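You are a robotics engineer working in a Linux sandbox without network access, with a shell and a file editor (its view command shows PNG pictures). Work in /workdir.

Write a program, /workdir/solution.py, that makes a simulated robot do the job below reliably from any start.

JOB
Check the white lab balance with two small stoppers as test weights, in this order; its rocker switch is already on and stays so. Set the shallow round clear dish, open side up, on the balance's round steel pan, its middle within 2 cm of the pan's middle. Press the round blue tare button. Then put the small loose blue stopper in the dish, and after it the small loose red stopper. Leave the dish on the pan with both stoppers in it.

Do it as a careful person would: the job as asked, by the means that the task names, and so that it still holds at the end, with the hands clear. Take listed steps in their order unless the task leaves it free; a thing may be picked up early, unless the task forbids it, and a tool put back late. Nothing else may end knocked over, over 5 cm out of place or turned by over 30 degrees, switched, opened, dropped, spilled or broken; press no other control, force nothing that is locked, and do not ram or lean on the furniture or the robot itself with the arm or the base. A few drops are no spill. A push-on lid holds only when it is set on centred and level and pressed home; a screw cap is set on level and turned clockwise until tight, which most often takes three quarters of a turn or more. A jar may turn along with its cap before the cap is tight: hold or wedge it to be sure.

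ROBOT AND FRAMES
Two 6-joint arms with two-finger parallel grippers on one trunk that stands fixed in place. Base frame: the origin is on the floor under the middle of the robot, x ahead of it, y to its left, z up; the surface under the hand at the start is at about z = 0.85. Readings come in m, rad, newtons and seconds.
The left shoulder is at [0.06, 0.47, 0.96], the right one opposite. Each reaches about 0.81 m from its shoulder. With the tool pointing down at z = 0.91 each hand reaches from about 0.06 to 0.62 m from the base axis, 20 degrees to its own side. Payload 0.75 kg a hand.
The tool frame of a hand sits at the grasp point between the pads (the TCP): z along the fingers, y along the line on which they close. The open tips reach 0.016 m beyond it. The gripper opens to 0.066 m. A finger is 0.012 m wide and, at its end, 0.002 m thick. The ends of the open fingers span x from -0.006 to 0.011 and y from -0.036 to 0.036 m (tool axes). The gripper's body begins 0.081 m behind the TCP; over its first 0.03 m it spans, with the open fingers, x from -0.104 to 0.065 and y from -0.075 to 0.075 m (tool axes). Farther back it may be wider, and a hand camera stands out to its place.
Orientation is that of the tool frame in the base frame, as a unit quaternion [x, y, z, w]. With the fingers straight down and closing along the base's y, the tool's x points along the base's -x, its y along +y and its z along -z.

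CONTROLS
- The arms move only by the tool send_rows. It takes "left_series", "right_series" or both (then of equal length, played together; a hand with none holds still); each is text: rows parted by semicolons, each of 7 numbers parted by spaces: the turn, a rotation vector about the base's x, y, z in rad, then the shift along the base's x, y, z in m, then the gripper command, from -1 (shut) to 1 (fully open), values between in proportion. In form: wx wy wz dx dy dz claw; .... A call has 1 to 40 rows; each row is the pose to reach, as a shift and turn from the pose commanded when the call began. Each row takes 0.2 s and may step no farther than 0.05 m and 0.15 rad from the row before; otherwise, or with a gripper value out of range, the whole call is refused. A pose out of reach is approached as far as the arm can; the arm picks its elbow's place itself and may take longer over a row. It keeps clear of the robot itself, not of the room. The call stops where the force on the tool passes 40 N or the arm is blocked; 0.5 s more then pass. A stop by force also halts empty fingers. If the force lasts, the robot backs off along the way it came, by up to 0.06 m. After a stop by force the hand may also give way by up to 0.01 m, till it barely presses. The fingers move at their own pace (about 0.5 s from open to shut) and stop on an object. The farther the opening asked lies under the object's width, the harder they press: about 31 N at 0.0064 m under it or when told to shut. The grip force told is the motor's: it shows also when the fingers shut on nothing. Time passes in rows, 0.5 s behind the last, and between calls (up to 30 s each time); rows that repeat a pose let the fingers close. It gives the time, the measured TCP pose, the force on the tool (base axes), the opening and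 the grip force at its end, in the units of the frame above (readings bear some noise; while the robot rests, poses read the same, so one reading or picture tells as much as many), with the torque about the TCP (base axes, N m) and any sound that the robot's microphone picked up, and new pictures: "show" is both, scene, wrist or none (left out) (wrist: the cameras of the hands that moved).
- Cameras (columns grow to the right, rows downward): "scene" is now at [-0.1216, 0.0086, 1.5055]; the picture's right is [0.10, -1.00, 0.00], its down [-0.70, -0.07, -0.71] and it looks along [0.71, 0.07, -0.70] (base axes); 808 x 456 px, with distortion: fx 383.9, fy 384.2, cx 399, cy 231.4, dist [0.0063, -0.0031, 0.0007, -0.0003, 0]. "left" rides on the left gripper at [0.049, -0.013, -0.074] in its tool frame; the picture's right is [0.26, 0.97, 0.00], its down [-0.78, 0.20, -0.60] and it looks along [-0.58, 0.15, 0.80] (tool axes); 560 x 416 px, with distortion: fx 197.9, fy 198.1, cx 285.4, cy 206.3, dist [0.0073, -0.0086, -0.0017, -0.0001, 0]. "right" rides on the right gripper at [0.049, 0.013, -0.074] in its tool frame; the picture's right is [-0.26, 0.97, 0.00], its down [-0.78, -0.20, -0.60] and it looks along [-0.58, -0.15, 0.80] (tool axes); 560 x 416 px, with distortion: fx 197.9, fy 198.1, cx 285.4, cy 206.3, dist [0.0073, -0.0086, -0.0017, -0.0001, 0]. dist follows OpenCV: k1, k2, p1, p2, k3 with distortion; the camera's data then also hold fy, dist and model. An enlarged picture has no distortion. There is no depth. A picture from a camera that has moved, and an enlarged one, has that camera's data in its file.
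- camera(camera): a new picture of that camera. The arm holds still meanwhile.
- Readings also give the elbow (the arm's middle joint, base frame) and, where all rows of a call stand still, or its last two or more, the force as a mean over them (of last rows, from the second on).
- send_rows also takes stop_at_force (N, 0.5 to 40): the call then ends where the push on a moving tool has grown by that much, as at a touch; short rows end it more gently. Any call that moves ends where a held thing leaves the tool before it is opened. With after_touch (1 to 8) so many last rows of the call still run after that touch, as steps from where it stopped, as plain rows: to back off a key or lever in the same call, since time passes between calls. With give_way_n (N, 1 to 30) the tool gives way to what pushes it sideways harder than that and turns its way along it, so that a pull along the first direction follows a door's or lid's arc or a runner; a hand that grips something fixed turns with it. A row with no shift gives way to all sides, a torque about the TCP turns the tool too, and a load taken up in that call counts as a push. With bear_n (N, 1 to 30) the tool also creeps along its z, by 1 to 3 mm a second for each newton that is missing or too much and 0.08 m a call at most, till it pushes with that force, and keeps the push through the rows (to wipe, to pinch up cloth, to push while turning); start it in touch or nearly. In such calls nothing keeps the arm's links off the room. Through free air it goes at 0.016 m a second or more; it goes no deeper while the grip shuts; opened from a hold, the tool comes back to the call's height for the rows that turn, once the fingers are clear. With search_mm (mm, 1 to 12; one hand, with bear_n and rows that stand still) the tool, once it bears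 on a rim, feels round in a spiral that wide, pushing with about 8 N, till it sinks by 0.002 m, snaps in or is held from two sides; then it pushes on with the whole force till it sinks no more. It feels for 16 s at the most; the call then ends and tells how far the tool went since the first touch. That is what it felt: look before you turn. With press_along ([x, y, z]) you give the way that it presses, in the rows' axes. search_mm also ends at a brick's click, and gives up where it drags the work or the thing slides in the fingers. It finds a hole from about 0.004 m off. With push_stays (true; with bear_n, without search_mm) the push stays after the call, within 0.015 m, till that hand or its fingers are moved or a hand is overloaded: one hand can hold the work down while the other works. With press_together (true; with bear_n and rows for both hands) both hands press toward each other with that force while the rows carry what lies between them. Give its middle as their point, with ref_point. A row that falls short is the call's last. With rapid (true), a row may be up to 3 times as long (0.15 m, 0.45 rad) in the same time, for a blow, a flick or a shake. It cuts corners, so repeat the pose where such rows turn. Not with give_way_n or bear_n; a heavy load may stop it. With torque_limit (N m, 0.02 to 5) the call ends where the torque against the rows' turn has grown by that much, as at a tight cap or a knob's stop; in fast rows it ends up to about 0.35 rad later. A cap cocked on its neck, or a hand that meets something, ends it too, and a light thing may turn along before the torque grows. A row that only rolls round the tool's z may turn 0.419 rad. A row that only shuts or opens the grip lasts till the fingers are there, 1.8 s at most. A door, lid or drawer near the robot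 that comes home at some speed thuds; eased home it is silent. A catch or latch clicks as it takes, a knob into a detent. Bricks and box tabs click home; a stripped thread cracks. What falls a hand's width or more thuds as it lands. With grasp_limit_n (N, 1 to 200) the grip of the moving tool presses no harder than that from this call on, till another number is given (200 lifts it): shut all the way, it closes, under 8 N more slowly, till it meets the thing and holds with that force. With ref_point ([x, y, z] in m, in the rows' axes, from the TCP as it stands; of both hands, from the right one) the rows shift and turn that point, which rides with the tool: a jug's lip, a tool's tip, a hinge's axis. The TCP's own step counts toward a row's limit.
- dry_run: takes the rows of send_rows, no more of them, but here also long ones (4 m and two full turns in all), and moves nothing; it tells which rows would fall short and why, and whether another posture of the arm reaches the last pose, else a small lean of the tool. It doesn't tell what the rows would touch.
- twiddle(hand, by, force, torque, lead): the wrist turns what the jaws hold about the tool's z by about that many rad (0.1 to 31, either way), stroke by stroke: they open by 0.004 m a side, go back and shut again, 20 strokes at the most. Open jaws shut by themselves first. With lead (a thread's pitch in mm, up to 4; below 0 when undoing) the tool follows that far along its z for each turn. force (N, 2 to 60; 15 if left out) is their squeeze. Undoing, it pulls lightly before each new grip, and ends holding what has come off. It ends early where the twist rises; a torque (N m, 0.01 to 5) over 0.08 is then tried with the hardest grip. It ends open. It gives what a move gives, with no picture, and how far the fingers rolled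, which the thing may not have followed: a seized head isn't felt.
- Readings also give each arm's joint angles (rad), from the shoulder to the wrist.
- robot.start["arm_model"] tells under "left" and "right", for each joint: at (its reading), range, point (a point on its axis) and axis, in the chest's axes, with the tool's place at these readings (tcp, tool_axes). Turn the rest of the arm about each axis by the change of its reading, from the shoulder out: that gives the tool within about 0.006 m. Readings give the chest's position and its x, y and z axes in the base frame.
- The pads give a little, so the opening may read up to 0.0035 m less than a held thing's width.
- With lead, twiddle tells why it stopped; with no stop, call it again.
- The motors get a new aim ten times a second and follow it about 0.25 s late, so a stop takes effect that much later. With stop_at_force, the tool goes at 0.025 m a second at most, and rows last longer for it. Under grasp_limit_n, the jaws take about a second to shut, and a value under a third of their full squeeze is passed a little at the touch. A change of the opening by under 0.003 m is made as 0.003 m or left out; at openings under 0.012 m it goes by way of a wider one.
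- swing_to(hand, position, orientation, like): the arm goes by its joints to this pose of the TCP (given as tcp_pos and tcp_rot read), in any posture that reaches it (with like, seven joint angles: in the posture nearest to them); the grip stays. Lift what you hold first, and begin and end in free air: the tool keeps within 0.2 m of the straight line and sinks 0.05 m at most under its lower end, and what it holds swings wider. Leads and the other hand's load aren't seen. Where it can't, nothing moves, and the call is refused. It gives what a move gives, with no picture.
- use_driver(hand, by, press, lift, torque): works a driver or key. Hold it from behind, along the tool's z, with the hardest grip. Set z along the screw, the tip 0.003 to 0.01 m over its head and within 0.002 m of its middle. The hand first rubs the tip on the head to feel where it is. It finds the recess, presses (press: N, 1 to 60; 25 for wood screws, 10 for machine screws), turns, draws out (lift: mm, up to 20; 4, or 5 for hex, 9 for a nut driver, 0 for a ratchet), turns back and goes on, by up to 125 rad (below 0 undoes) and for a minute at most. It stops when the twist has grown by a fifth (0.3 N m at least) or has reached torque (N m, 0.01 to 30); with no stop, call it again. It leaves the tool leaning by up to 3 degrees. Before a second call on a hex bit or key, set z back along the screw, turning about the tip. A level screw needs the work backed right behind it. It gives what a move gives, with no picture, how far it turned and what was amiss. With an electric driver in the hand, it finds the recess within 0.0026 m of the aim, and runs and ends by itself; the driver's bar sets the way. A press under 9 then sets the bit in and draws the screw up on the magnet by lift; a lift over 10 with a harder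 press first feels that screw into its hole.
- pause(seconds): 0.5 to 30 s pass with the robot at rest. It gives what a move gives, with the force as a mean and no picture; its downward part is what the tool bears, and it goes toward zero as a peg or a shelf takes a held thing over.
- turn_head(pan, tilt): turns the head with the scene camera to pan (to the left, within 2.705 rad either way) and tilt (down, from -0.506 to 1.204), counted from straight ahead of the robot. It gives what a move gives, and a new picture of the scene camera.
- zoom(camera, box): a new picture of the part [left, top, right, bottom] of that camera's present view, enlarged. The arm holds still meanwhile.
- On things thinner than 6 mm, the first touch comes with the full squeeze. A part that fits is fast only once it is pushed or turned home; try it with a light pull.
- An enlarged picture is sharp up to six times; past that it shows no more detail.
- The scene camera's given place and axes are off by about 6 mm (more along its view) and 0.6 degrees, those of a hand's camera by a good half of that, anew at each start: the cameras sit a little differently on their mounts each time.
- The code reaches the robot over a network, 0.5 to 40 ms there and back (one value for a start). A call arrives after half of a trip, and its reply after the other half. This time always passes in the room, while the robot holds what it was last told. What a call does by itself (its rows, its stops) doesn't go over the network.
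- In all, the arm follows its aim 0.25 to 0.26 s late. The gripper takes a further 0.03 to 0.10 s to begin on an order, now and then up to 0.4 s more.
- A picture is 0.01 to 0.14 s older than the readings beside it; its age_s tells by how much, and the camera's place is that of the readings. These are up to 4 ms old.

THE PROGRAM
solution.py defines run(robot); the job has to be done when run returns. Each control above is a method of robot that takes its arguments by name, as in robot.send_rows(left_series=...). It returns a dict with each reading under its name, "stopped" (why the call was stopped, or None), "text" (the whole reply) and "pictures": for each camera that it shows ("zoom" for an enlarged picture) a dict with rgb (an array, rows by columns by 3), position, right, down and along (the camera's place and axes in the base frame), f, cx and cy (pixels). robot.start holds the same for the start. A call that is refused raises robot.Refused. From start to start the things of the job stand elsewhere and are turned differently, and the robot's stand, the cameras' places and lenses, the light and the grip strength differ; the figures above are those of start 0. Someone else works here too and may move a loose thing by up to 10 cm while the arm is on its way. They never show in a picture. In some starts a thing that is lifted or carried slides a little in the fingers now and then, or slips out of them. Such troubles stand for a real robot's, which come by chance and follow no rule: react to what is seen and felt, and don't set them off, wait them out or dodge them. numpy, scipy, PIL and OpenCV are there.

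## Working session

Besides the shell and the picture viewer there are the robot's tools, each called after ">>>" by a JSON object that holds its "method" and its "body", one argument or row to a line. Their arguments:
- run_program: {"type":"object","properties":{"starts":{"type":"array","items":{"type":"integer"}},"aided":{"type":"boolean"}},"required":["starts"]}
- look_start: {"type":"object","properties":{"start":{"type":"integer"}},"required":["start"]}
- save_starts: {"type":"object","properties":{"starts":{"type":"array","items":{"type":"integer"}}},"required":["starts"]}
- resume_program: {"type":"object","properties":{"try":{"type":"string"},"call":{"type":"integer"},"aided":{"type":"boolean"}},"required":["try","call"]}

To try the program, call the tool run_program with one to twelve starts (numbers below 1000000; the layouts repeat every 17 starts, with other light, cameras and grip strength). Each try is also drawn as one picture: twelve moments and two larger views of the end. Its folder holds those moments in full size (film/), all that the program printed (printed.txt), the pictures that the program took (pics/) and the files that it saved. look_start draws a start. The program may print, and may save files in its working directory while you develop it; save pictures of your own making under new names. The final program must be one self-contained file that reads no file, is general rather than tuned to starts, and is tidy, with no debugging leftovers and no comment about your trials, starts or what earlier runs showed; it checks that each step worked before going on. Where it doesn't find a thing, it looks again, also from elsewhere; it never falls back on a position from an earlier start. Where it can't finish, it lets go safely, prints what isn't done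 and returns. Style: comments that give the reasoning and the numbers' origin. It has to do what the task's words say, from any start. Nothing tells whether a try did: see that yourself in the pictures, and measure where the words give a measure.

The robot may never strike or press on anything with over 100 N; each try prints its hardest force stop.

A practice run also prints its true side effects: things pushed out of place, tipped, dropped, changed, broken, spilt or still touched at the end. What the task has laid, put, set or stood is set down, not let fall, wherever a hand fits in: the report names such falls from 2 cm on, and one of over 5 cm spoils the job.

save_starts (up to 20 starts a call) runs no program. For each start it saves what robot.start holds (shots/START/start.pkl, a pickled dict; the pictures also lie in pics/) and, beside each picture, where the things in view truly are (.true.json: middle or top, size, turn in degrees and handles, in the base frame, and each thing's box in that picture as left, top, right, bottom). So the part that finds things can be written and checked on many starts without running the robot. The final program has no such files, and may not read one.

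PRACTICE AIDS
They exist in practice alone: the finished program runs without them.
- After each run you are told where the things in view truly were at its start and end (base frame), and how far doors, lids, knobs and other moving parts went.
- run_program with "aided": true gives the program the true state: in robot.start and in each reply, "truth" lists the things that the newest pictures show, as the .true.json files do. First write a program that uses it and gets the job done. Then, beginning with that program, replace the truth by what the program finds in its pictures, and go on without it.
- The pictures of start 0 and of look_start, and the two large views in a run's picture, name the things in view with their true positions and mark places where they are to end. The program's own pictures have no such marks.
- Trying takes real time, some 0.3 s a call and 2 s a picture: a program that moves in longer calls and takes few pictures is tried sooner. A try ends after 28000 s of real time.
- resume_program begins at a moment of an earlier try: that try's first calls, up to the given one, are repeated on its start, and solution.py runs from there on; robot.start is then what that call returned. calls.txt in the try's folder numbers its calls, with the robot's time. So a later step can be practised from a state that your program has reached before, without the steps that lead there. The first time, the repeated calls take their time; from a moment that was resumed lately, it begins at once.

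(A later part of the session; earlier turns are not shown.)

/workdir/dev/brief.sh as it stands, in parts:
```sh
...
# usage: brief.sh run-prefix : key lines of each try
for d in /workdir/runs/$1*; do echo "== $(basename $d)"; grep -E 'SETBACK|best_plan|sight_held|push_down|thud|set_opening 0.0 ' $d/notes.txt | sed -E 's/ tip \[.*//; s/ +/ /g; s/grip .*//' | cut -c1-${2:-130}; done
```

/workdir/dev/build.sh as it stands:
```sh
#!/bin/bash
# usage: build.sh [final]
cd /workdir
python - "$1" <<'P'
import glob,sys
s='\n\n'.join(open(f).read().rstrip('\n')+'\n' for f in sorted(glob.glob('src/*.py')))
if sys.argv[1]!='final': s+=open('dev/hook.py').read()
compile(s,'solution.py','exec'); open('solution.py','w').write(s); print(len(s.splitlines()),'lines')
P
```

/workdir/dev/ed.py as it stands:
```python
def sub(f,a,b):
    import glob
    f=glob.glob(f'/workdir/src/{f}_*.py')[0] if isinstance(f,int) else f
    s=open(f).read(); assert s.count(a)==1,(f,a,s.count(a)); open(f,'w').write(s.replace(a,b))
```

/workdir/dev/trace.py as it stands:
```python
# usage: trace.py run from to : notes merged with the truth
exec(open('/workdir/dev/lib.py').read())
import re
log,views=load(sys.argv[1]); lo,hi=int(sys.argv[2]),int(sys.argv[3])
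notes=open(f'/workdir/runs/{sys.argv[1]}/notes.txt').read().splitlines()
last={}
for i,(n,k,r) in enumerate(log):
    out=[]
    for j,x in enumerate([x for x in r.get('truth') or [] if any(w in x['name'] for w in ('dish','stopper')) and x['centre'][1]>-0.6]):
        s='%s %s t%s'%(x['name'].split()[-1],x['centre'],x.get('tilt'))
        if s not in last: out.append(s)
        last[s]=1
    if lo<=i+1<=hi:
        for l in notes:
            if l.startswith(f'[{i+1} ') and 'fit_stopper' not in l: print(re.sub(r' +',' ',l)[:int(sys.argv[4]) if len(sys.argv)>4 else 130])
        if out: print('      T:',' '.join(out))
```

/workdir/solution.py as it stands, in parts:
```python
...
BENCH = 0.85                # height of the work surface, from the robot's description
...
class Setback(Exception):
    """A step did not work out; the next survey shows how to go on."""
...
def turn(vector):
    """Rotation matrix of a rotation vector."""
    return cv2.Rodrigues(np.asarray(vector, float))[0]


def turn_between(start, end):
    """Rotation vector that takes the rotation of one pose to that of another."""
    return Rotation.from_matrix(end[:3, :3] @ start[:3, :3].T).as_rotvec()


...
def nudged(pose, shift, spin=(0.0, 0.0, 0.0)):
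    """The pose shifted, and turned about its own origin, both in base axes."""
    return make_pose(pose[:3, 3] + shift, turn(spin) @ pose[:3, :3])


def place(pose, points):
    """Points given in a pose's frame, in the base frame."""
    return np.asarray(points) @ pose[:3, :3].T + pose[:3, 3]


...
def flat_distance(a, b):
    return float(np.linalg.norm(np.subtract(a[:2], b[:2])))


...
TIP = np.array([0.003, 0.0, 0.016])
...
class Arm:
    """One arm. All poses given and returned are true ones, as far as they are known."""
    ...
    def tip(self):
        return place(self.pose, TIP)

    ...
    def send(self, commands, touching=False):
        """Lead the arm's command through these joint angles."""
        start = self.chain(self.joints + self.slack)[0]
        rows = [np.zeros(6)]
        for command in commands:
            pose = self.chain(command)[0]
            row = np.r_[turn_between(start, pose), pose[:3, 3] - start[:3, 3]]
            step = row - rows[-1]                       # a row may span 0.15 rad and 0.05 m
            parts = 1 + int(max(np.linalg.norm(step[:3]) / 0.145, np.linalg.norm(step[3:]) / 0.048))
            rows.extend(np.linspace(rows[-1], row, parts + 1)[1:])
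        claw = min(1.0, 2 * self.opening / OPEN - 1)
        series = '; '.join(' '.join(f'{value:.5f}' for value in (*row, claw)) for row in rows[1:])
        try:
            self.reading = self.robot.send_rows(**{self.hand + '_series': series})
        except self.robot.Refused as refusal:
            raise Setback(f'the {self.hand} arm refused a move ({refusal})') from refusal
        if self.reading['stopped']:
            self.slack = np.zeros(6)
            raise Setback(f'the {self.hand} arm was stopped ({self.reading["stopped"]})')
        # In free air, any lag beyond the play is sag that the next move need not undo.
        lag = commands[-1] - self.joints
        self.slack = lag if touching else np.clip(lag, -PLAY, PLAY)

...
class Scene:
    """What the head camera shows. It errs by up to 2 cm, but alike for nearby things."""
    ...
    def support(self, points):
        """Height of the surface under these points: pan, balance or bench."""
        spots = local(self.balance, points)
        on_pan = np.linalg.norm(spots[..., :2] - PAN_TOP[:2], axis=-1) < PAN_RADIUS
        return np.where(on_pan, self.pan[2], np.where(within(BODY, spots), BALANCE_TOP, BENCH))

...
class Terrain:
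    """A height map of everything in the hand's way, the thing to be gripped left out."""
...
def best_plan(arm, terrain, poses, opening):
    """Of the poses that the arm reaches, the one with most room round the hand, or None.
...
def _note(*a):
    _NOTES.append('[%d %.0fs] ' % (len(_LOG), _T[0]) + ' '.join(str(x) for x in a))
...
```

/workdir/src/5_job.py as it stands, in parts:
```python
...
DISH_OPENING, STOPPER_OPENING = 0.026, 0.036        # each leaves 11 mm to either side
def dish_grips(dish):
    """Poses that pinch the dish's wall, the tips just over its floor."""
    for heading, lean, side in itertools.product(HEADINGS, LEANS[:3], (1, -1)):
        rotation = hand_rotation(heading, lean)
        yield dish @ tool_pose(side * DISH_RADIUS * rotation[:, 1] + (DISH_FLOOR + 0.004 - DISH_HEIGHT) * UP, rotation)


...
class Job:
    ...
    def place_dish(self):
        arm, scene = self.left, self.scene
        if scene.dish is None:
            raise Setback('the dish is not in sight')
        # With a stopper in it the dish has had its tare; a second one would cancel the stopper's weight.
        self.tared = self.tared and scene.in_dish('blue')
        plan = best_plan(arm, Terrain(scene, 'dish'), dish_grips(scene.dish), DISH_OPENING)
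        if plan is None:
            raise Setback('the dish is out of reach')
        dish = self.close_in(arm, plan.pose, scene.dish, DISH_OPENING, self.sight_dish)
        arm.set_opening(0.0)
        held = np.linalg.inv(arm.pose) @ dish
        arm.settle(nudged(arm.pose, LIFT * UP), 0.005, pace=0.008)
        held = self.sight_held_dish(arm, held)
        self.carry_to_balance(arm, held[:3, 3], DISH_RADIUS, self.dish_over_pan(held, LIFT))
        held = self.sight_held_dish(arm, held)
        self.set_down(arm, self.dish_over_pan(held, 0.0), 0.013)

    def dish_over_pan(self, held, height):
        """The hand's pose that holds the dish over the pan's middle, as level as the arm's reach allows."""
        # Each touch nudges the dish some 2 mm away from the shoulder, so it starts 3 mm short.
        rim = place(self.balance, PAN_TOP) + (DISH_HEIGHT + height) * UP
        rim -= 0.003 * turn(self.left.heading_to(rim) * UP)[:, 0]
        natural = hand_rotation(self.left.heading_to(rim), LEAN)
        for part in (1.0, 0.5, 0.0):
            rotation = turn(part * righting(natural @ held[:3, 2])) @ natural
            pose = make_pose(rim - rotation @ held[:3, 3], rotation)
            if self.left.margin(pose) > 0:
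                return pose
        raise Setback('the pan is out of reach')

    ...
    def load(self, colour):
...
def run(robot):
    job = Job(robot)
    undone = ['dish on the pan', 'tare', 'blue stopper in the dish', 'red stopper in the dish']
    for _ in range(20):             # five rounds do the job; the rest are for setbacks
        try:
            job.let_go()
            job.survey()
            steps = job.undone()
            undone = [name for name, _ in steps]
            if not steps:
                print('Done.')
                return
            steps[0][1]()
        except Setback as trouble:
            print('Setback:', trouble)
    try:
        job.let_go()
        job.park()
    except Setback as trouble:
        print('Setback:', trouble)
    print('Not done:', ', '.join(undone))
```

```bash
cd /workdir && python - <<'P'
exec(open('dev/ed.py').read())
sub(5, """        # Each touch nudges the dish some 2 mm away from the shoulder, so it starts 3 mm short.
""", """        # Pushing down, the soft arm also slides outwards: each of the three settings-down
        # nudges the dish 3 to 5 mm away from the shoulder, so it starts 8 mm short.
""")
sub(5, "rim -= 0.003 * turn(", "rim -= 0.008 * turn(")
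sub(5, """        plan = best_plan(arm, Terrain(scene, 'dish'), dish_grips(scene.dish), DISH_OPENING)
""", """        if scene.support(scene.dish[:3, 3]) > BENCH:
            self.fix = None         # it missed the pan's middle, so the balance is sighted anew
        plan = best_plan(arm, Terrain(scene, 'dish'), dish_grips(scene.dish), DISH_OPENING)
""")
sub(3, """        try:
            self.reading = self.robot.send_rows(**{self.hand + '_series': series})
        except self.robot.Refused as refusal:
            raise Setback(f'the {self.hand} arm refused a move ({refusal})') from refusal
""", """        self.reading = self.robot.send_rows(**{self.hand + '_series': series})
""")
s=open('src/5_job.py').read().replace("except Setback as trouble:", "except (Setback, robot.Refused) as trouble:")
open('src/5_job.py','w').write(s)
P
cat > dev/faults.py <<'P'

# ================= fault injection (practice only)
_LAYOUTS = __LAYOUTS__
_PLAN = __PLAN__
_F = {'todo': [], 'grips': 0, 'moves': 0}
def _layout(robot):
    d = [x['centre'] for x in robot.start['truth'] if 'dish' in x['name']][0]
    return min(_LAYOUTS, key=lambda k: flat_distance(_LAYOUTS[k], d))
_move0, _open0, _run1, _scene0 = Arm.move, Arm.set_opening, run, Scene.seek_things
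def _open(a, o):
    if o == 0: _F['grips'] += 1; _F['moves'] = 0
    return _open0(a, o)
def _move(a, goal, *x, **k):
    if a.holding and _F['todo']:
        kind, grip, test, part = _F['todo'][0]
        if kind in ('drop', 'abort') and grip == _F['grips'] and eval(test, {'g': place(goal, TIP), 't': a.tip, 'np': np}):
            _F['todo'].pop(0)
            s = a.pose
            _move0(a, nudged(s, part * (goal[:3, 3] - s[:3, 3]), part * turn_between(s, goal)), *x, **k)
            if kind == 'drop':
                trail = a.trail
                _open0(a, a.width + 0.008); _open0(a, 0.0); a.trail = trail
            _note('FAULT', kind, a.tip.round(3))
            raise Setback('injected ' + kind)
    return _move0(a, goal, *x, **k)
def _seek(s, close_up, tiles):
    _scene0(s, close_up, tiles)
    if _F['todo'] and _F['todo'][0][0] == 'blind' and _F['grips'] == _F['todo'][0][1]:
        what = _F['todo'][0][2]
        if close_up is tiles[0]:
            if (s.dish is not None) if what == 'dish' else what in s.stoppers: _F['todo'].pop(0); _note('FAULT found by hand', what)
        elif what == 'dish': s.dish = None
        else: s.stoppers.pop(what, None)
Arm.move, Arm.set_opening, Scene.seek_things = _move, _open, _seek
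def run(robot):
    _F['todo'] = list(_PLAN.get(_layout(robot), []))
    print('faults', _F['todo'])
    _run1(robot)
P
cat > dev/fault_build.py <<'P'
import json,glob,sys,subprocess,pickle
lay={}
for d in glob.glob('/workdir/shots/*'):
    n=int(d.split('/')[-1].replace('start',''))
    for f in glob.glob(d+'/**/*.true.json',recursive=True):
        t=json.load(open(f)); t=t if isinstance(t,list) else t.get('things',t.get('truth'))
        for x in t:
            if 'dish' in x['name']: lay[n%17]=x['centre'][:2]
subprocess.run(['/workdir/dev/build.sh'])
s=open('/workdir/dev/faults.py').read().replace('__LAYOUTS__',repr(lay)).replace('__PLAN__',sys.argv[1])
open('/workdir/solution.py','a').write(s); print(len(lay),'layouts')
P
ls shots | head -30; python dev/fault_build.py "{
1:[('drop',2,'g[0]>0.38 and g[2]<0.92',0.8),('drop',4,'g[0]>0.55',0.5)],
2:[('drop',1,'g[0]>0.55',0.85),('drop',3,'g[0]>0.55',0.65)],
6:[('blind',0,'dish',0),('abort',1,'g[0]>0.55',0.9),('blind',2,'blue',0),('abort',3,'g[0]>0.55',0.9)],
9:[('drop',1,'g[0]>0.55',0.65),('drop',3,'g[0]>0.55',0.1)]}"
```

```text
0
1
10
11
12
13
14
15
16
2
3
4
5
6
7
8
9
1384 lines
17 layouts
```

>>> {"method": "run_program", "body": {
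  "starts": [1,2,6,9],
  "aided": true
}}

```text
start 1: the program ran to its end; ended at 189 s after 144 calls; force stops 0; side effects: none; picture: runs/011_start1/film.png
truly, at the start (base frame, m): petri dish middle [0.292, 0.094, 0.857], turned 90.0 degrees; balance pan top [0.62, 0.26, 0.913], turned -90.0 degrees; balance tare button middle [0.51, 0.226, 0.904], slid to -0.0 (shut 0.0, open 0.002); spare stopper middle [0.439, 0.044, 0.859], turned 41.0 degrees; spare stopper middle [0.435, 0.272, 0.859], turned -101.0 degrees; glass thermometer middle [0.41, -0.005, 0.854], turned 0.0 degrees; hotplate stir dial middle [0.488, -0.055, 0.9], turned to 0.0 degrees (shut 0.0, open 180.0); hotplate heat dial middle [0.488, 0.035, 0.9], turned to 270.0 degrees (shut 270.0, open 0.0); block heater power switch middle [0.478, -0.184, 0.878], turned to -9.0 degrees (shut -9.0, open 9.0); block heater timer button middle [0.477, -0.228, 0.878], slid to -0.0 (shut 0.0, open 0.002); balance power switch middle [0.51, 0.195, 0.903], turned to 9.0 degrees (shut -9.0, open 9.0); hotplate middle [0.63, -0.01, 0.9], turned -90.0 degrees; block heater temperature dial middle [0.468, -0.308, 0.883], turned to 0.0 degrees (shut 0.0, open 110.0); lab balance middle [0.585, 0.26, 0.878], turned -90.0 degrees; block heater middle [0.57, -0.25, 0.91], turned -90.0 degrees; balance pan middle [0.62, 0.26, 0.907], turned -90.0 degrees
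truly, at the end (base frame, m): petri dish middle [0.617, 0.26, 0.92], turned 115.0 degrees; balance pan top [0.62, 0.26, 0.913], turned -90.0 degrees; balance tare button middle [0.51, 0.226, 0.904], slid to -0.0 (shut 0.0, open 0.002); spare stopper middle [0.633, 0.253, 0.926], turned 21.0 degrees; spare stopper middle [0.6, 0.264, 0.926], turned -32.0 degrees; colorimeter filter dial middle [0.514, -0.516, 0.921], turned to 0.0 degrees (shut 0.0, open 110.0); colorimeter read button middle [0.51, -0.461, 0.912], slid to -0.0 (shut 0.0, open 0.002); colorimeter zero button middle [0.51, -0.423, 0.912], slid to -0.0 (shut 0.0, open 0.002); colorimeter power switch middle [0.479, -0.52, 0.881], turned to -9.0 degrees (shut -9.0, open 9.0); block heater temperature dial middle [0.468, -0.308, 0.883], turned to 0.0 degrees (shut 0.0, open 110.0); vortex mixer mode dial middle [0.478, -0.647, 0.883], turned to 50.0 degrees (shut 0.0, open 100.0); colorimeter lid middle [0.619, -0.435, 0.96], turned to -0.0 degrees (shut 0.0, open 100.0); cream colorimeter middle [0.575, -0.475, 0.88], turned -90.0 degrees; vortex mixer speed dial middle [0.478, -0.702, 0.883], turned to 0.0 degrees (shut 0.0, open 140.0); vortex mixer cup middle [0.577, -0.675, 0.951], slid to -0.0 (shut 0.0, open 0.003); block heater timer button middle [0.477, -0.228, 0.878], slid to -0.0 (shut 0.0, open 0.002)
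truly, parts that move: balance tare button slides from 0 (shut) to 2 (open) mm: -0 at the start, -0 to 2.5 on the way, -0 at the end; hotplate stir dial turns from 0 (shut) to 180 (open) degrees: 0 at the start, 0 to 0 on the way, 0 at the end; hotplate heat dial turns from 270 (shut) to 0 (open) degrees: 270 at the start, 270 to 270 on the way, 270 at the end; block heater power switch turns from -9 (shut) to 9 (open) degrees: -9 at the start, -9 to -9 on the way, -9 at the end; block heater timer button slides from 0 (shut) to 2 (open) mm: -0 at the start, -0 to -0 on the way, -0 at the end; balance power switch turns from -9 (shut) to 9 (open) degrees: 9 at the start, 9 to 9 on the way, 9 at the end; block heater temperature dial turns from 0 (shut) to 110 (open) degrees: 0 at the start, 0 to 0 on the way, 0 at the end; colorimeter filter dial turns from 0 (shut) to 110 (open) degrees: 0 at the start, 0 to 0 on the way, 0 at the end
faults [('drop', 2, 'g[0]>0.38 and g[2]<0.92', 0.8), ('drop', 4, 'g[0]>0.55', 0.5)]
Setback: injected drop
Setback: injected drop
Done.

start 2: the program ran to its end; ended at 191 s after 146 calls; force stops 0; side effects: none; picture: runs/011_start2/film.png
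truly, at the start (base frame, m): petri dish middle [0.294, 0.132, 0.857], turned 88.0 degrees; balance pan top [0.62, 0.26, 0.913], turned -90.0 degrees; balance tare button middle [0.51, 0.226, 0.904], slid to -0.0 (shut 0.0, open 0.002); spare stopper middle [0.265, -0.053, 0.859], turned 141.0 degrees; spare stopper middle [0.342, 0.212, 0.859], turned 102.0 degrees; glass thermometer middle [0.41, -0.005, 0.854], turned 0.0 degrees; balance power switch middle [0.51, 0.195, 0.903], turned to 9.0 degrees (shut -9.0, open 9.0); hotplate stir dial middle [0.488, -0.055, 0.9], turned to 0.0 degrees (shut 0.0, open 180.0); lab balance middle [0.585, 0.26, 0.878], turned -90.0 degrees; balance pan middle [0.62, 0.26, 0.907], turned -90.0 degrees; hotplate heat dial middle [0.488, 0.035, 0.9], turned to 270.0 degrees (shut 270.0, open 0.0); block heater power switch middle [0.478, -0.184, 0.878], turned to -9.0 degrees (shut -9.0, open 9.0); block heater timer button middle [0.477, -0.228, 0.878], slid to -0.0 (shut 0.0, open 0.002); block heater temperature dial middle [0.468, -0.308, 0.883], turned to 0.0 degrees (shut 0.0, open 110.0); hotplate middle [0.63, -0.01, 0.9], turned -90.0 degrees; block heater middle [0.57, -0.25, 0.91], turned -90.0 degrees
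truly, at the end (base frame, m): petri dish middle [0.622, 0.256, 0.92], turned 115.0 degrees; balance pan top [0.62, 0.26, 0.913], turned -90.0 degrees; balance tare button middle [0.51, 0.226, 0.904], slid to -0.0 (shut 0.0, open 0.002); spare stopper middle [0.639, 0.25, 0.924], turned -20.0 degrees; spare stopper middle [0.61, 0.261, 0.926], turned 121.0 degrees; colorimeter filter dial middle [0.514, -0.516, 0.921], turned to 0.0 degrees (shut 0.0, open 110.0); colorimeter read button middle [0.51, -0.461, 0.912], slid to -0.0 (shut 0.0, open 0.002); colorimeter zero button middle [0.51, -0.423, 0.912], slid to -0.0 (shut 0.0, open 0.002); colorimeter power switch middle [0.479, -0.52, 0.881], turned to -9.0 degrees (shut -9.0, open 9.0); block heater temperature dial middle [0.468, -0.308, 0.883], turned to 0.0 degrees (shut 0.0, open 110.0); vortex mixer mode dial middle [0.478, -0.647, 0.883], turned to 50.0 degrees (shut 0.0, open 100.0); colorimeter lid middle [0.619, -0.435, 0.96], turned to -0.0 degrees (shut 0.0, open 100.0); cream colorimeter middle [0.575, -0.475, 0.88], turned -90.0 degrees; vortex mixer speed dial middle [0.478, -0.702, 0.883], turned to 0.0 degrees (shut 0.0, open 140.0); vortex mixer cup middle [0.577, -0.675, 0.951], slid to -0.0 (shut 0.0, open 0.003); block heater timer button middle [0.477, -0.228, 0.878], slid to -0.0 (shut 0.0, open 0.002)
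truly, parts that move: balance tare button slides from 0 (shut) to 2 (open) mm: -0 at the start, -0 to 2.5 on the way, -0 at the end; balance power switch turns from -9 (shut) to 9 (open) degrees: 9 at the start, 9 to 9 on the way, 9 at the end; hotplate stir dial turns from 0 (shut) to 180 (open) degrees: 0 at the start, 0 to 0 on the way, 0 at the end; hotplate heat dial turns from 270 (shut) to 0 (open) degrees: 270 at the start, 270 to 270 on the way, 270 at the end; block heater power switch turns from -9 (shut) to 9 (open) degrees: -9 at the start, -9 to -9 on the way, -9 at the end; block heater timer button slides from 0 (shut) to 2 (open) mm: -0 at the start, -0 to -0 on the way, -0 at the end; block heater temperature dial turns from 0 (shut) to 110 (open) degrees: 0 at the start, 0 to 0 on the way, 0 at the end; colorimeter lid turns from 0 (shut) to 100 (open) degrees: -0 at the start, -0 to -0 on the way, -0 at the end
faults [('drop', 1, 'g[0]>0.55', 0.85), ('drop', 3, 'g[0]>0.55', 0.65)]
Setback: injected drop
Setback: injected drop
Done.

start 6: the program ran to its end; ended at 244 s after 189 calls; force stops 0; side effects: none; picture: runs/011_start6/film.png
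truly, at the start (base frame, m): petri dish middle [0.316, 0.137, 0.857], turned 89.0 degrees; balance pan top [0.62, 0.26, 0.913], turned -90.0 degrees; balance tare button middle [0.51, 0.226, 0.904], slid to -0.0 (shut 0.0, open 0.002); spare stopper middle [0.362, -0.199, 0.859], turned 91.0 degrees; spare stopper middle [0.341, 0.255, 0.859], turned -25.0 degrees; glass thermometer middle [0.41, -0.005, 0.854], turned 0.0 degrees; hotplate stir dial middle [0.488, -0.055, 0.9], turned to 0.0 degrees (shut 0.0, open 180.0); hotplate heat dial middle [0.488, 0.035, 0.9], turned to 270.0 degrees (shut 270.0, open 0.0); balance power switch middle [0.51, 0.195, 0.903], turned to 9.0 degrees (shut -9.0, open 9.0); lab balance middle [0.585, 0.26, 0.878], turned -90.0 degrees; block heater power switch middle [0.477, -0.184, 0.878], turned to -9.0 degrees (shut -9.0, open 9.0); balance pan middle [0.62, 0.26, 0.907], turned -90.0 degrees; hotplate middle [0.63, -0.01, 0.9], turned -90.0 degrees; block heater middle [0.57, -0.25, 0.91], turned -90.0 degrees
truly, at the end (base frame, m): petri dish middle [0.624, 0.254, 0.92], turned 115.0 degrees; balance pan top [0.62, 0.26, 0.913], turned -90.0 degrees; balance tare button middle [0.51, 0.226, 0.904], slid to -0.0 (shut 0.0, open 0.002); spare stopper middle [0.637, 0.247, 0.926], turned 149.0 degrees; spare stopper middle [0.611, 0.258, 0.926], turned -5.0 degrees; colorimeter filter dial middle [0.514, -0.516, 0.921], turned to 0.0 degrees (shut 0.0, open 110.0); colorimeter read button middle [0.51, -0.461, 0.912], slid to -0.0 (shut 0.0, open 0.002); colorimeter zero button middle [0.51, -0.423, 0.912], slid to -0.0 (shut 0.0, open 0.002); colorimeter power switch middle [0.478, -0.52, 0.881], turned to -9.0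 degrees (shut -9.0, open 9.0); block heater temperature dial middle [0.468, -0.308, 0.883], turned to 0.0 degrees (shut 0.0, open 110.0); vortex mixer mode dial middle [0.477, -0.648, 0.883], turned to 50.0 degrees (shut 0.0, open 100.0); colorimeter lid middle [0.619, -0.435, 0.96], turned to -0.0 degrees (shut 0.0, open 100.0); cream colorimeter middle [0.575, -0.475, 0.88], turned -90.0 degrees; vortex mixer cup middle [0.577, -0.675, 0.951], slid to -0.0 (shut 0.0, open 0.003); vortex mixer speed dial middle [0.477, -0.703, 0.883], turned to 0.0 degrees (shut 0.0, open 140.0); block heater timer button middle [0.477, -0.228, 0.878], slid to -0.0 (shut 0.0, open 0.002)
truly, parts that move: balance tare button slides from 0 (shut) to 2 (open) mm: -0 at the start, -0 to 2.5 on the way, -0 at the end; hotplate stir dial turns from 0 (shut) to 180 (open) degrees: 0 at the start, 0 to 0 on the way, 0 at the end; hotplate heat dial turns from 270 (shut) to 0 (open) degrees: 270 at the start, 270 to 270 on the way, 270 at the end; balance power switch turns from -9 (shut) to 9 (open) degrees: 9 at the start, 9 to 9 on the way, 9 at the end; block heater power switch turns from -9 (shut) to 9 (open) degrees: -9 at the start, -9 to -9 on the way, -9 at the end; colorimeter filter dial turns from 0 (shut) to 110 (open) degrees: 0 at the start, 0 to 0 on the way, 0 at the end; colorimeter read button slides from 0 (shut) to 2 (open) mm: -0 at the start, -0 to -0 on the way, -0 at the end; colorimeter zero button slides from 0 (shut) to 2 (open) mm: -0 at the start, -0 to -0 on the way, -0 at the end
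faults [('blind', 0, 'dish', 0), ('abort', 1, 'g[0]>0.55', 0.9), ('blind', 2, 'blue', 0), ('abort', 3, 'g[0]>0.55', 0.9)]
Setback: the dish is not where it was
Setback: injected abort
Done.

start 9: the program ran to its end; ended at 185 s after 142 calls; force stops 0; side effects: none; picture: runs/011_start9/film.png
truly, at the start (base frame, m): petri dish middle [0.276, 0.177, 0.857], turned -151.0 degrees; balance pan top [0.62, 0.26, 0.913], turned -90.0 degrees; balance tare button middle [0.51, 0.226, 0.904], slid to -0.0 (shut 0.0, open 0.002); spare stopper middle [0.307, -0.043, 0.859], turned -112.0 degrees; spare stopper middle [0.363, 0.245, 0.859], turned 111.0 degrees; glass thermometer middle [0.41, -0.005, 0.854], turned 0.0 degrees; hotplate stir dial middle [0.488, -0.055, 0.9], turned to 0.0 degrees (shut 0.0, open 180.0); hotplate heat dial middle [0.488, 0.035, 0.9], turned to 270.0 degrees (shut 270.0, open 0.0); block heater power switch middle [0.477, -0.184, 0.878], turned to -9.0 degrees (shut -9.0, open 9.0); block heater timer button middle [0.477, -0.228, 0.878], slid to -0.0 (shut 0.0, open 0.002); balance power switch middle [0.51, 0.195, 0.903], turned to 9.0 degrees (shut -9.0, open 9.0); hotplate middle [0.63, -0.01, 0.9], turned -90.0 degrees; block heater temperature dial middle [0.468, -0.308, 0.883], turned to 0.0 degrees (shut 0.0, open 110.0); block heater middle [0.57, -0.25, 0.91], turned -90.0 degrees; lab balance middle [0.585, 0.26, 0.878], turned -90.0 degrees; balance pan middle [0.62, 0.26, 0.907], turned -90.0 degrees
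truly, at the end (base frame, m): petri dish middle [0.623, 0.26, 0.92], turned -127.0 degrees; balance pan top [0.62, 0.26, 0.913], turned -90.0 degrees; balance tare button middle [0.51, 0.226, 0.904], slid to -0.0 (shut 0.0, open 0.002); spare stopper middle [0.639, 0.253, 0.926], turned -61.0 degrees; spare stopper middle [0.609, 0.265, 0.926], turned 132.0 degrees; colorimeter filter dial middle [0.514, -0.516, 0.921], turned to 0.0 degrees (shut 0.0, open 110.0); colorimeter read button middle [0.51, -0.461, 0.912], slid to -0.0 (shut 0.0, open 0.002); colorimeter zero button middle [0.51, -0.423, 0.912], slid to -0.0 (shut 0.0, open 0.002); colorimeter power switch middle [0.478, -0.52, 0.881], turned to -9.0 degrees (shut -9.0, open 9.0); block heater temperature dial middle [0.468, -0.308, 0.883], turned to 0.0 degrees (shut 0.0, open 110.0); vortex mixer mode dial middle [0.477, -0.648, 0.883], turned to 50.0 degrees (shut 0.0, open 100.0); colorimeter lid middle [0.619, -0.435, 0.96], turned to -0.0 degrees (shut 0.0, open 100.0); cream colorimeter middle [0.575, -0.475, 0.88], turned -90.0 degrees; vortex mixer speed dial middle [0.477, -0.703, 0.883], turned to 0.0 degrees (shut 0.0, open 140.0); vortex mixer cup middle [0.577, -0.675, 0.951], slid to -0.0 (shut 0.0, open 0.003); block heater timer button middle [0.477, -0.228, 0.878], slid to -0.0 (shut 0.0, open 0.002)
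truly, parts that move: balance tare button slides from 0 (shut) to 2 (open) mm: -0 at the start, -0 to 2.5 on the way, -0 at the end; hotplate stir dial turns from 0 (shut) to 180 (open) degrees: 0 at the start, 0 to 0 on the way, 0 at the end; hotplate heat dial turns from 270 (shut) to 0 (open) degrees: 270 at the start, 270 to 270 on the way, 270 at the end; block heater power switch turns from -9 (shut) to 9 (open) degrees: -9 at the start, -9 to -9 on the way, -9 at the end; block heater timer button slides from 0 (shut) to 2 (open) mm: -0 at the start, -0 to -0 on the way, -0 at the end; balance power switch turns from -9 (shut) to 9 (open) degrees: 9 at the start, 9 to 9 on the way, 9 at the end; block heater temperature dial turns from 0 (shut) to 110 (open) degrees: 0 at the start, 0 to 0 on the way, 0 at the end; colorimeter filter dial turns from 0 (shut) to 110 (open) degrees: 0 at the start, 0 to 0 on the way, 0 at the end
faults [('drop', 1, 'g[0]>0.55', 0.65), ('drop', 3, 'g[0]>0.55', 0.1)]
Setback: injected drop
Setback: injected drop
Done.
```

```bash
cd /workdir && for s in 1 2 6 9; do echo == $s; grep -E 'FAULT|SETBACK|survey|best_plan' runs/011_start$s/notes.txt | sed -E 's/ +/ /g; s/array//g' | cut -c1-210; done; python dev/trace.py 011_start6 1 48 140
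```

```text
== 1
[7 7s] survey bal [0.5234 0.224 ] dish [0.3011 0.0914 0.8625] {'blue': (([0.4503, 0.04 , 0.863 ]), 0.14, False), 'red': (([0.4484, 0.2706, 0.863 ]), 0.14, False)}
[7 7s] best_plan left gap 0.05 heading -50 lean 30 margin 0.03
[36 46s] survey bal [0.5158 0.2147] dish [0.6265 0.2497 0.9255] {'blue': (([0.4427, 0.0308, 0.863 ]), 0.12, False), 'red': (([0.4406, 0.2614, 0.863 ]), 0.14, False)}
[53 67s] survey bal [0.5182 0.2166] dish [0.6288 0.2516 0.9255] {'blue': (([0.445 , 0.0326, 0.863 ]), 0.13, False), 'red': (([0.4431, 0.2633, 0.863 ]), 0.17, False)}
[53 67s] best_plan left gap 0.012 heading -10 lean 25 margin 0.37
[68 87s] FAULT drop [0.431 0.046 0.877]
[68 87s] load SETBACK injected drop
[74 94s] survey bal [0.5186 0.2175] dish [0.6293 0.2525 0.9255] {'blue': (([0.4321, 0.0403, 0.863 ]), 0.21, False), 'red': (([0.4435, 0.2641, 0.863 ]), 0.16, False)}
[74 94s] best_plan left gap 0.004 heading 0 lean 25 margin 0.39
[74 94s] best_plan right gap -0.005226757369614513 heading 10 lean 35 margin 0.15
[87 112s] best_plan left gap 0.012 heading -20 lean 30 margin 0.25
[102 133s] survey bal [0.5179 0.2171] dish [0.6297 0.2514 0.9255] {'blue': (([0.6502, 0.2456, 0.926 ]), 0.09, False), 'red': (([0.4427, 0.2638, 0.863 ]), 0.12, False)}
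[102 133s] best_plan left gap 0.016 heading -30 lean 30 margin 0.08
[110 145s] best_plan left gap 0.016 heading -20 lean 30 margin 0.42
[116 153s] FAULT drop [0.526 0.251 0.962]
[116 153s] load SETBACK injected drop
[122 158s] survey bal [0.5196 0.2158] dish [0.6314 0.2501 0.9255] {'blue': (([0.6518, 0.2443, 0.926 ]), 0.09, False), 'red': (([0.5221, 0.252 , 0.915 ]), 0.08, False)}
[122 158s] best_plan left gap 0.016 heading -80 lean 30 margin 0.66
[132 173s] best_plan left gap 0.016 heading -20 lean 30 margin 0.42
[145 189s] survey bal [0.5184 0.2155] dish [0.6302 0.2498 0.9255] {'blue': (([0.6506, 0.244 , 0.926 ]), 0.1, False), 'red': (([0.6167, 0.2548, 0.926 ]), 0.1, False)}
== 2
[7 7s] survey bal [0.4932 0.2276] dish [0.2826 0.1332 0.8625] {'blue': (([ 0.256 , -0.0505, 0.863 ]), 0.12, False), 'red': (([0.3297, 0.2127, 0.863 ]), 0.18, False)}
[7 7s] best_plan left gap 0.016 heading -50 lean 25 margin 0.11
[28 37s] FAULT drop [0.593 0.311 0.949]
[28 37s] place_dish SETBACK injected drop
[34 43s] survey bal [0.5114 0.2357] dish [0.5744 0.2687 0.9255] {'blue': (([ 0.2742, -0.0424, 0.863 ]), 0.11, False), 'red': (([0.3478, 0.2209, 0.863 ]), 0.16, False)}
[34 43s] best_plan left gap 0.05 heading -20 lean 30 margin 0.39
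[58 72s] survey bal [0.5103 0.2351] dish [0.614 0.2676 0.9255] {'blue': (([ 0.2731, -0.043 , 0.863 ]), 0.11, False), 'red': (([0.3466, 0.2203, 0.863 ]), 0.15, False)}
[74 92s] survey bal [0.5096 0.2346] dish [0.6133 0.2671 0.9255] {'blue': (([ 0.2724, -0.0435, 0.863 ]), 0.13, False), 'red': (([0.346 , 0.2198, 0.863 ]), 0.14, False)}
[74 92s] best_plan left gap 0.016 heading -30 lean 25 margin 0.53
[87 111s] best_plan left gap 0.016 heading -20 lean 30 margin 0.37
[92 121s] FAULT drop [0.557 0.259 0.975]
[92 121s] load SETBACK injected drop
[98 126s] survey bal [0.5104 0.2354] dish [0.614 0.2679 0.9255] {'blue': (([0.5344, 0.217 , 0.909 ]), 0.12, True), 'red': (([0.3466, 0.2205, 0.863 ]), 0.14, False)}
[98 126s] best_plan left gap 0.002 heading 0 lean 30 margin 0.47
[98 126s] best_plan right None
[108 141s] best_plan left gap 0.012 heading -20 lean 30 margin 0.36
[123 159s] survey bal [0.5097 0.2352] dish [0.6157 0.2662 0.9255] {'blue': (([0.6364, 0.2583, 0.92 ]), 0.1, True), 'red': (([0.3461, 0.2205, 0.863 ]), 0.15, False)}
[123 159s] best_plan left gap 0.05 heading -40 lean 25 margin 0.11
[132 172s] best_plan left gap 0.012 heading -20 lean 30 margin 0.46
[147 191s] survey bal [0.5123 0.2335] dish [0.6218 0.263 0.9255] {'blue': (([0.6421, 0.2551, 0.92 ]), 0.1, True), 'red': (([0.614 , 0.2696, 0.926 ]), 0.06, False)}
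== 6
[22 19s] FAULT found by hand dish
[23 22s] survey bal [0.5117 0.2202] dish [0.5998 0.2585 0.9255] {'blue': (([ 0.3653, -0.2037, 0.863 ]), 0.15, False), 'red': (([0.345 , 0.2498, 0.863 ]), 0.17, False)}
[23 22s] best_plan left gap 0.05 heading -20 lean 30 margin 0.44
[28 29s] sight_dish SETBACK the dish is not where it was
[28 29s] close_in SETBACK the dish is not where it was
[28 29s] place_dish SETBACK the dish is not where it was
[34 34s] survey bal [0.5104 0.2209] dish [0.3182 0.1334 0.8625] {'blue': (([ 0.364 , -0.2028, 0.863 ]), 0.11, False), 'red': (([0.3438, 0.2506, 0.863 ]), 0.18, False)}
[34 34s] best_plan left gap 0.016 heading -60 lean 25 margin 0.13
[48 55s] FAULT abort [0.572 0.219 0.949]
[48 55s] place_dish SETBACK injected abort
[62 76s] survey bal [0.5051 0.2219] dish [0.3116 0.133 0.8625] {'blue': (([ 0.3586, -0.202 , 0.863 ]), 0.11, False), 'red': (([0.3386, 0.2515, 0.863 ]), 0.18, False)}
[62 76s] best_plan left gap 0.05 heading -50 lean 30 margin 0.00
[102 120s] FAULT found by hand blue
[104 126s] survey bal [0.5038 0.2218] dish [0.612 0.2508 0.9255] {'red': (([0.3373, 0.2516, 0.863 ]), 0.17, False), 'blue': (([ 0.3662, -0.1827, 0.863 ]), 0.12, False)}
[118 144s] survey bal [0.5038 0.2225] dish [0.612 0.2516 0.9255] {'blue': (([ 0.3574, -0.2012, 0.863 ]), 0.14, False), 'red': (([0.3372, 0.2524, 0.863 ]), 0.21, False)}
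[118 144s] best_plan left None
[118 144s] best_plan right gap 0.05 heading 40 lean 25 margin 0.12
[131 161s] best_plan right gap 0.05 heading 60 lean 30 margin 0.29
[143 178s] survey bal [0.5038 0.2225] dish [0.612 0.2515 0.9255] {'blue': (([0.3021, 0.0531, 0.863 ]), 0.14, False), 'red': (([0.3373, 0.2523, 0.863 ]), 0.18, False)}
[143 178s] best_plan left gap 0.03 heading -60 lean 30 margin 0.09
[151 192s] best_plan left gap 0.012 heading -20 lean 30 margin 0.33
[166 212s] survey bal [0.503 0.2211] dish [0.6145 0.2485 0.9255] {'blue': (([0.6312, 0.2434, 0.926 ]), 0.08, False), 'red': (([0.3364, 0.2507, 0.863 ]), 0.16, False)}
[166 212s] best_plan left gap 0.05 heading -40 lean 25 margin 0.08
[175 225s] best_plan left gap 0.016 heading -20 lean 20 margin 0.26
[190 244s] survey bal [0.505 0.219] dish [0.6191 0.2457 0.9255] {'blue': (([0.6356, 0.2406, 0.926 ]), 0.08, False), 'red': (([0.6104, 0.2514, 0.926 ]), 0.09, False)}
== 9
[7 7s] survey bal [0.5098 0.2255] dish [0.2777 0.175 0.8625] {'blue': (([ 0.3106, -0.0437, 0.863 ]), 0.14, False), 'red': (([0.3642, 0.2432, 0.863 ]), 0.16, False)}
[7 7s] best_plan left gap 0.03 heading -50 lean 25 margin 0.08
[27 36s] FAULT drop [0.544 0.288 0.952]
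[27 36s] place_dish SETBACK injected drop
[33 41s] survey bal [0.5055 0.2148] dish [0.5243 0.252 0.9205] {'blue': (([ 0.3063, -0.0546, 0.863 ]), 0.15, False), 'red': (([0.3597, 0.2323, 0.863 ]), 0.18, False)}
[33 41s] best_plan left gap 0.03 heading -20 lean 29 margin 0.33
[57 70s] survey bal [0.5027 0.2165] dish [0.6103 0.2536 0.9255] {'blue': (([ 0.3034, -0.0528, 0.863 ]), 0.14, False), 'red': (([0.3572, 0.2342, 0.863 ]), 0.17, False)}
[74 91s] survey bal [0.5037 0.2159] dish [0.6114 0.253 0.9255] {'blue': (([ 0.3044, -0.0534, 0.863 ]), 0.15, False), 'red': (([0.3582, 0.2336, 0.863 ]), 0.17, False)}
[74 91s] best_plan left gap 0.03 heading -60 lean 30 margin 0.28
[84 107s] best_plan left gap 0.012 heading -20 lean 30 margin 0.35
[89 116s] FAULT drop [0.435 0.241 0.978]
[89 116s] load SETBACK injected drop
[95 121s] survey bal [0.5036 0.2156] dish [0.6112 0.2526 0.9255] {'blue': (([0.4327, 0.2392, 0.863 ]), 0.14, False), 'red': (([0.3581, 0.2332, 0.863 ]), 0.18, False)}
[95 121s] best_plan left gap 0.016 heading -30 lean 30 margin 0.03
[103 133s] best_plan left gap 0.012 heading -20 lean 30 margin 0.34
[119 154s] survey bal [0.5047 0.2145] dish [0.6149 0.2506 0.9255] {'blue': (([0.6351, 0.2443, 0.926 ]), 0.06, False), 'red': (([0.3591, 0.2321, 0.863 ]), 0.18, False)}
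[119 154s] best_plan left gap 0.05 heading -40 lean 25 margin 0.10
[128 166s] best_plan left gap 0.016 heading -20 lean 30 margin 0.46
[143 185s] survey bal [0.5052 0.2137] dish [0.6185 0.2486 0.9255] {'blue': (([0.6388, 0.2423, 0.926 ]), 0.07, False), 'red': (([0.608 , 0.2549, 0.926 ]), 0.08, False)}
      T: dish [0.316, 0.137, 0.857] t0 stopper [0.362, -0.199, 0.859] t0 stopper [0.341, 0.255, 0.859] t0
[2 2s] move l to [0.297 0.47 1.134] err [0.5 0.1 1.1] rot 0.5 F [ 0.7 -1.5 -9.7] w 0.066 
[3 6s] move r to [ 0.297 -0.47 1.134] err [ 1. -1. 8.4] rot 1.5 F [ -9.5 2.2 -11.4] w 0.066 
[16 12s] set_opening 0.066 w 0.066 grip 0.2 
[17 14s] move l to [0.298 0.302 0.984] err [-1.3 1.7 -1. ] rot 0.4 F [0.2 0.2 4.6] w 0.066 
[18 14s] locate_camera [-1.7 0.3 0.1]
[19 17s] move l to [0.499 0.214 0.997] err [-0.9 1. -7.7] rot 0.7 F [-15.3 9.4 -4.8] w 0.066 
[20 17s] learn seen [0.5125 0.221 0.9007] n [0.001 0.001 1. ] -> [0.5117 0.2202 0.902 ] belief [ 2 -2 -1 0 2 -5 0 0 0]
[21 19s] move l to [0.415 0.313 1.01 ] err [ 2.3 -1.5 -1.9] rot 0.1 F [14.9 -7.4 3.1] w 0.066 
[22 19s] FAULT found by hand dish
[23 22s] move l to [0.297 0.47 1.134] err [ 2.2 -0.6 3.9] rot 0.4 F [ 0.8 -1.7 -9.8] w 0.066 
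[23 22s] survey bal [0.5117 0.2202] dish [0.5998 0.2585 0.9255] {'blue': (array([ 0.3653, -0.2037, 0.863 ]), 0.15, False), 'red': (array([0.
[23 22s] best_plan left gap 0.05 heading -20 lean 30 margin 0.44
[24 26s] move l to [0.512 0.22 0.997] err [ 1.4 0.8 -3.4] rot 0.3 F [-16.3 9.9 -6. ] w 0.066 
[25 26s] learn seen [0.5117 0.2215 0.9008] n [-0.004 -0.004 1. ] -> [0.5104 0.2209 0.9019] belief [ 3 -3 0 4 4 -5 0 0 1]
[26 28s] move l to [0.572 0.314 1.01 ] err [ 0.6 -2.4 -8.6] rot 0.9 F [12. -4.5 1. ] w 0.0258 
[27 29s] move l to [0.572 0.314 0.998] err [ 1.2 -0.3 -1.7] rot 0.3 F [20.4 -6.6 2.8] w 0.0258 
[28 29s] sight_dish SETBACK the dish is not where it was
[28 29s] close_in SETBACK the dish is not where it was
[28 29s] place_dish SETBACK the dish is not where it was
[29 30s] move l to [0.566 0.317 1.01 ] err [-0.8 1. -4.6] rot 0.7 F [10.5 -4.2 -2.9] w 0.0258 
[30 33s] move l to [0.297 0.47 1.134] err [ 2.2 -0.3 12.3] rot 1.4 F [ 0.9 -1.5 -9.7] w 0.0258 
[34 34s] survey bal [0.5104 0.2209] dish [0.3182 0.1334 0.8625] {'blue': (array([ 0.364 , -0.2028, 0.863 ]), 0.11, False), 'red': (array([0.
[34 34s] best_plan left gap 0.016 heading -60 lean 25 margin 0.13
[35 38s] move l to [0.262 0.145 1.01 ] err [-1.1 2.5 -0. ] rot 0.5 F [-6.5 11.8 -4.6] w 0.0258 
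[36 40s] move l to [0.262 0.145 0.939] err [-1.6 2.7 2.9] rot 0.2 F [ 1.1 -2.4 7.4] w 0.0258 
[37 40s] learn seen [0.3127 0.1309 0.8681] n [-0.025 0.026 0.999] -> [0.3102 0.1348 0.8627] belief [ 3 -16 14 4 8 -4 0 0 -3]
[38 42s] move l to [0.267 0.124 0.884] err [-3.2 1.3 -3.2] rot 0.4 F [-6.4 12.5 0.8] w 0.0258 
[39 43s] move l to [0.267 0.124 0.884] err [-1.6 -0.5 -0.6] rot 0.4 F [-3.8 4.1 -6. ] w 0.0258 
[40 43s] learn seen [0.3099 0.1357 0.8641] n [-0.019 0.018 1. ] -> [0.3095 0.1347 0.8628] belief [ 6 -15 10 3 12 -1 0 0 -4]
[41 45s] move l to [0.272 0.113 0.857] err [ 1.5 -1.2 -0.6] rot 0.2 F [-9. 11.4 1.7] w 0.0258 
[42 46s] move l to [0.272 0.113 0.857] err [ 0.2 -0.3 0.4] rot 0.5 F [ 9.6 -12.5 -4.5] w 0.0258 
[43 47s] set_opening 0.0 w 0.0037 grip 32.8 
      T: dish [0.314, 0.137, 0.857] t0
[44 48s] move l to [0.272 0.113 0.893] err [-0.7 0.5 -0.6] rot 0.4 F [ -1.3 0. -11. ] w 0.0037 
      T: dish [0.313, 0.137, 0.892] t0
[45 48s] sight_held_dish [ 3.6 40.1 10.6] was [ 1.3 43.1 11.7] n [-0.433 0.001 -0.901] was [-0.433 0.001 -0.901]
[46 51s] move l to [0.361 0.221 0.893] err [ 0.2 0.2 -0.4] rot 0.7 F [-10.2 8.4 -3. ] w 0.0037 
      T: dish [0.38, 0.262, 0.893] t2
[47 52s] move l to [0.361 0.221 0.956] err [ 0.4 1.4 -2.6] rot 0.7 F [ -0.9 -0.8 -10.5] w 0.0037 
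      T: dish [0.38, 0.264, 0.955] t2
[48 55s] move l to [0.572 0.22 0.956] err [-0.5 -1.2 -7.5] rot 0.7 F [-20. 9.6 -6. ] w 0.0037 
[48 55s] FAULT abort [0.572 0.219 0.949]
[48 55s] place_dish SETBACK injected abort
      T: dish [0.591, 0.262, 0.947] t1
```

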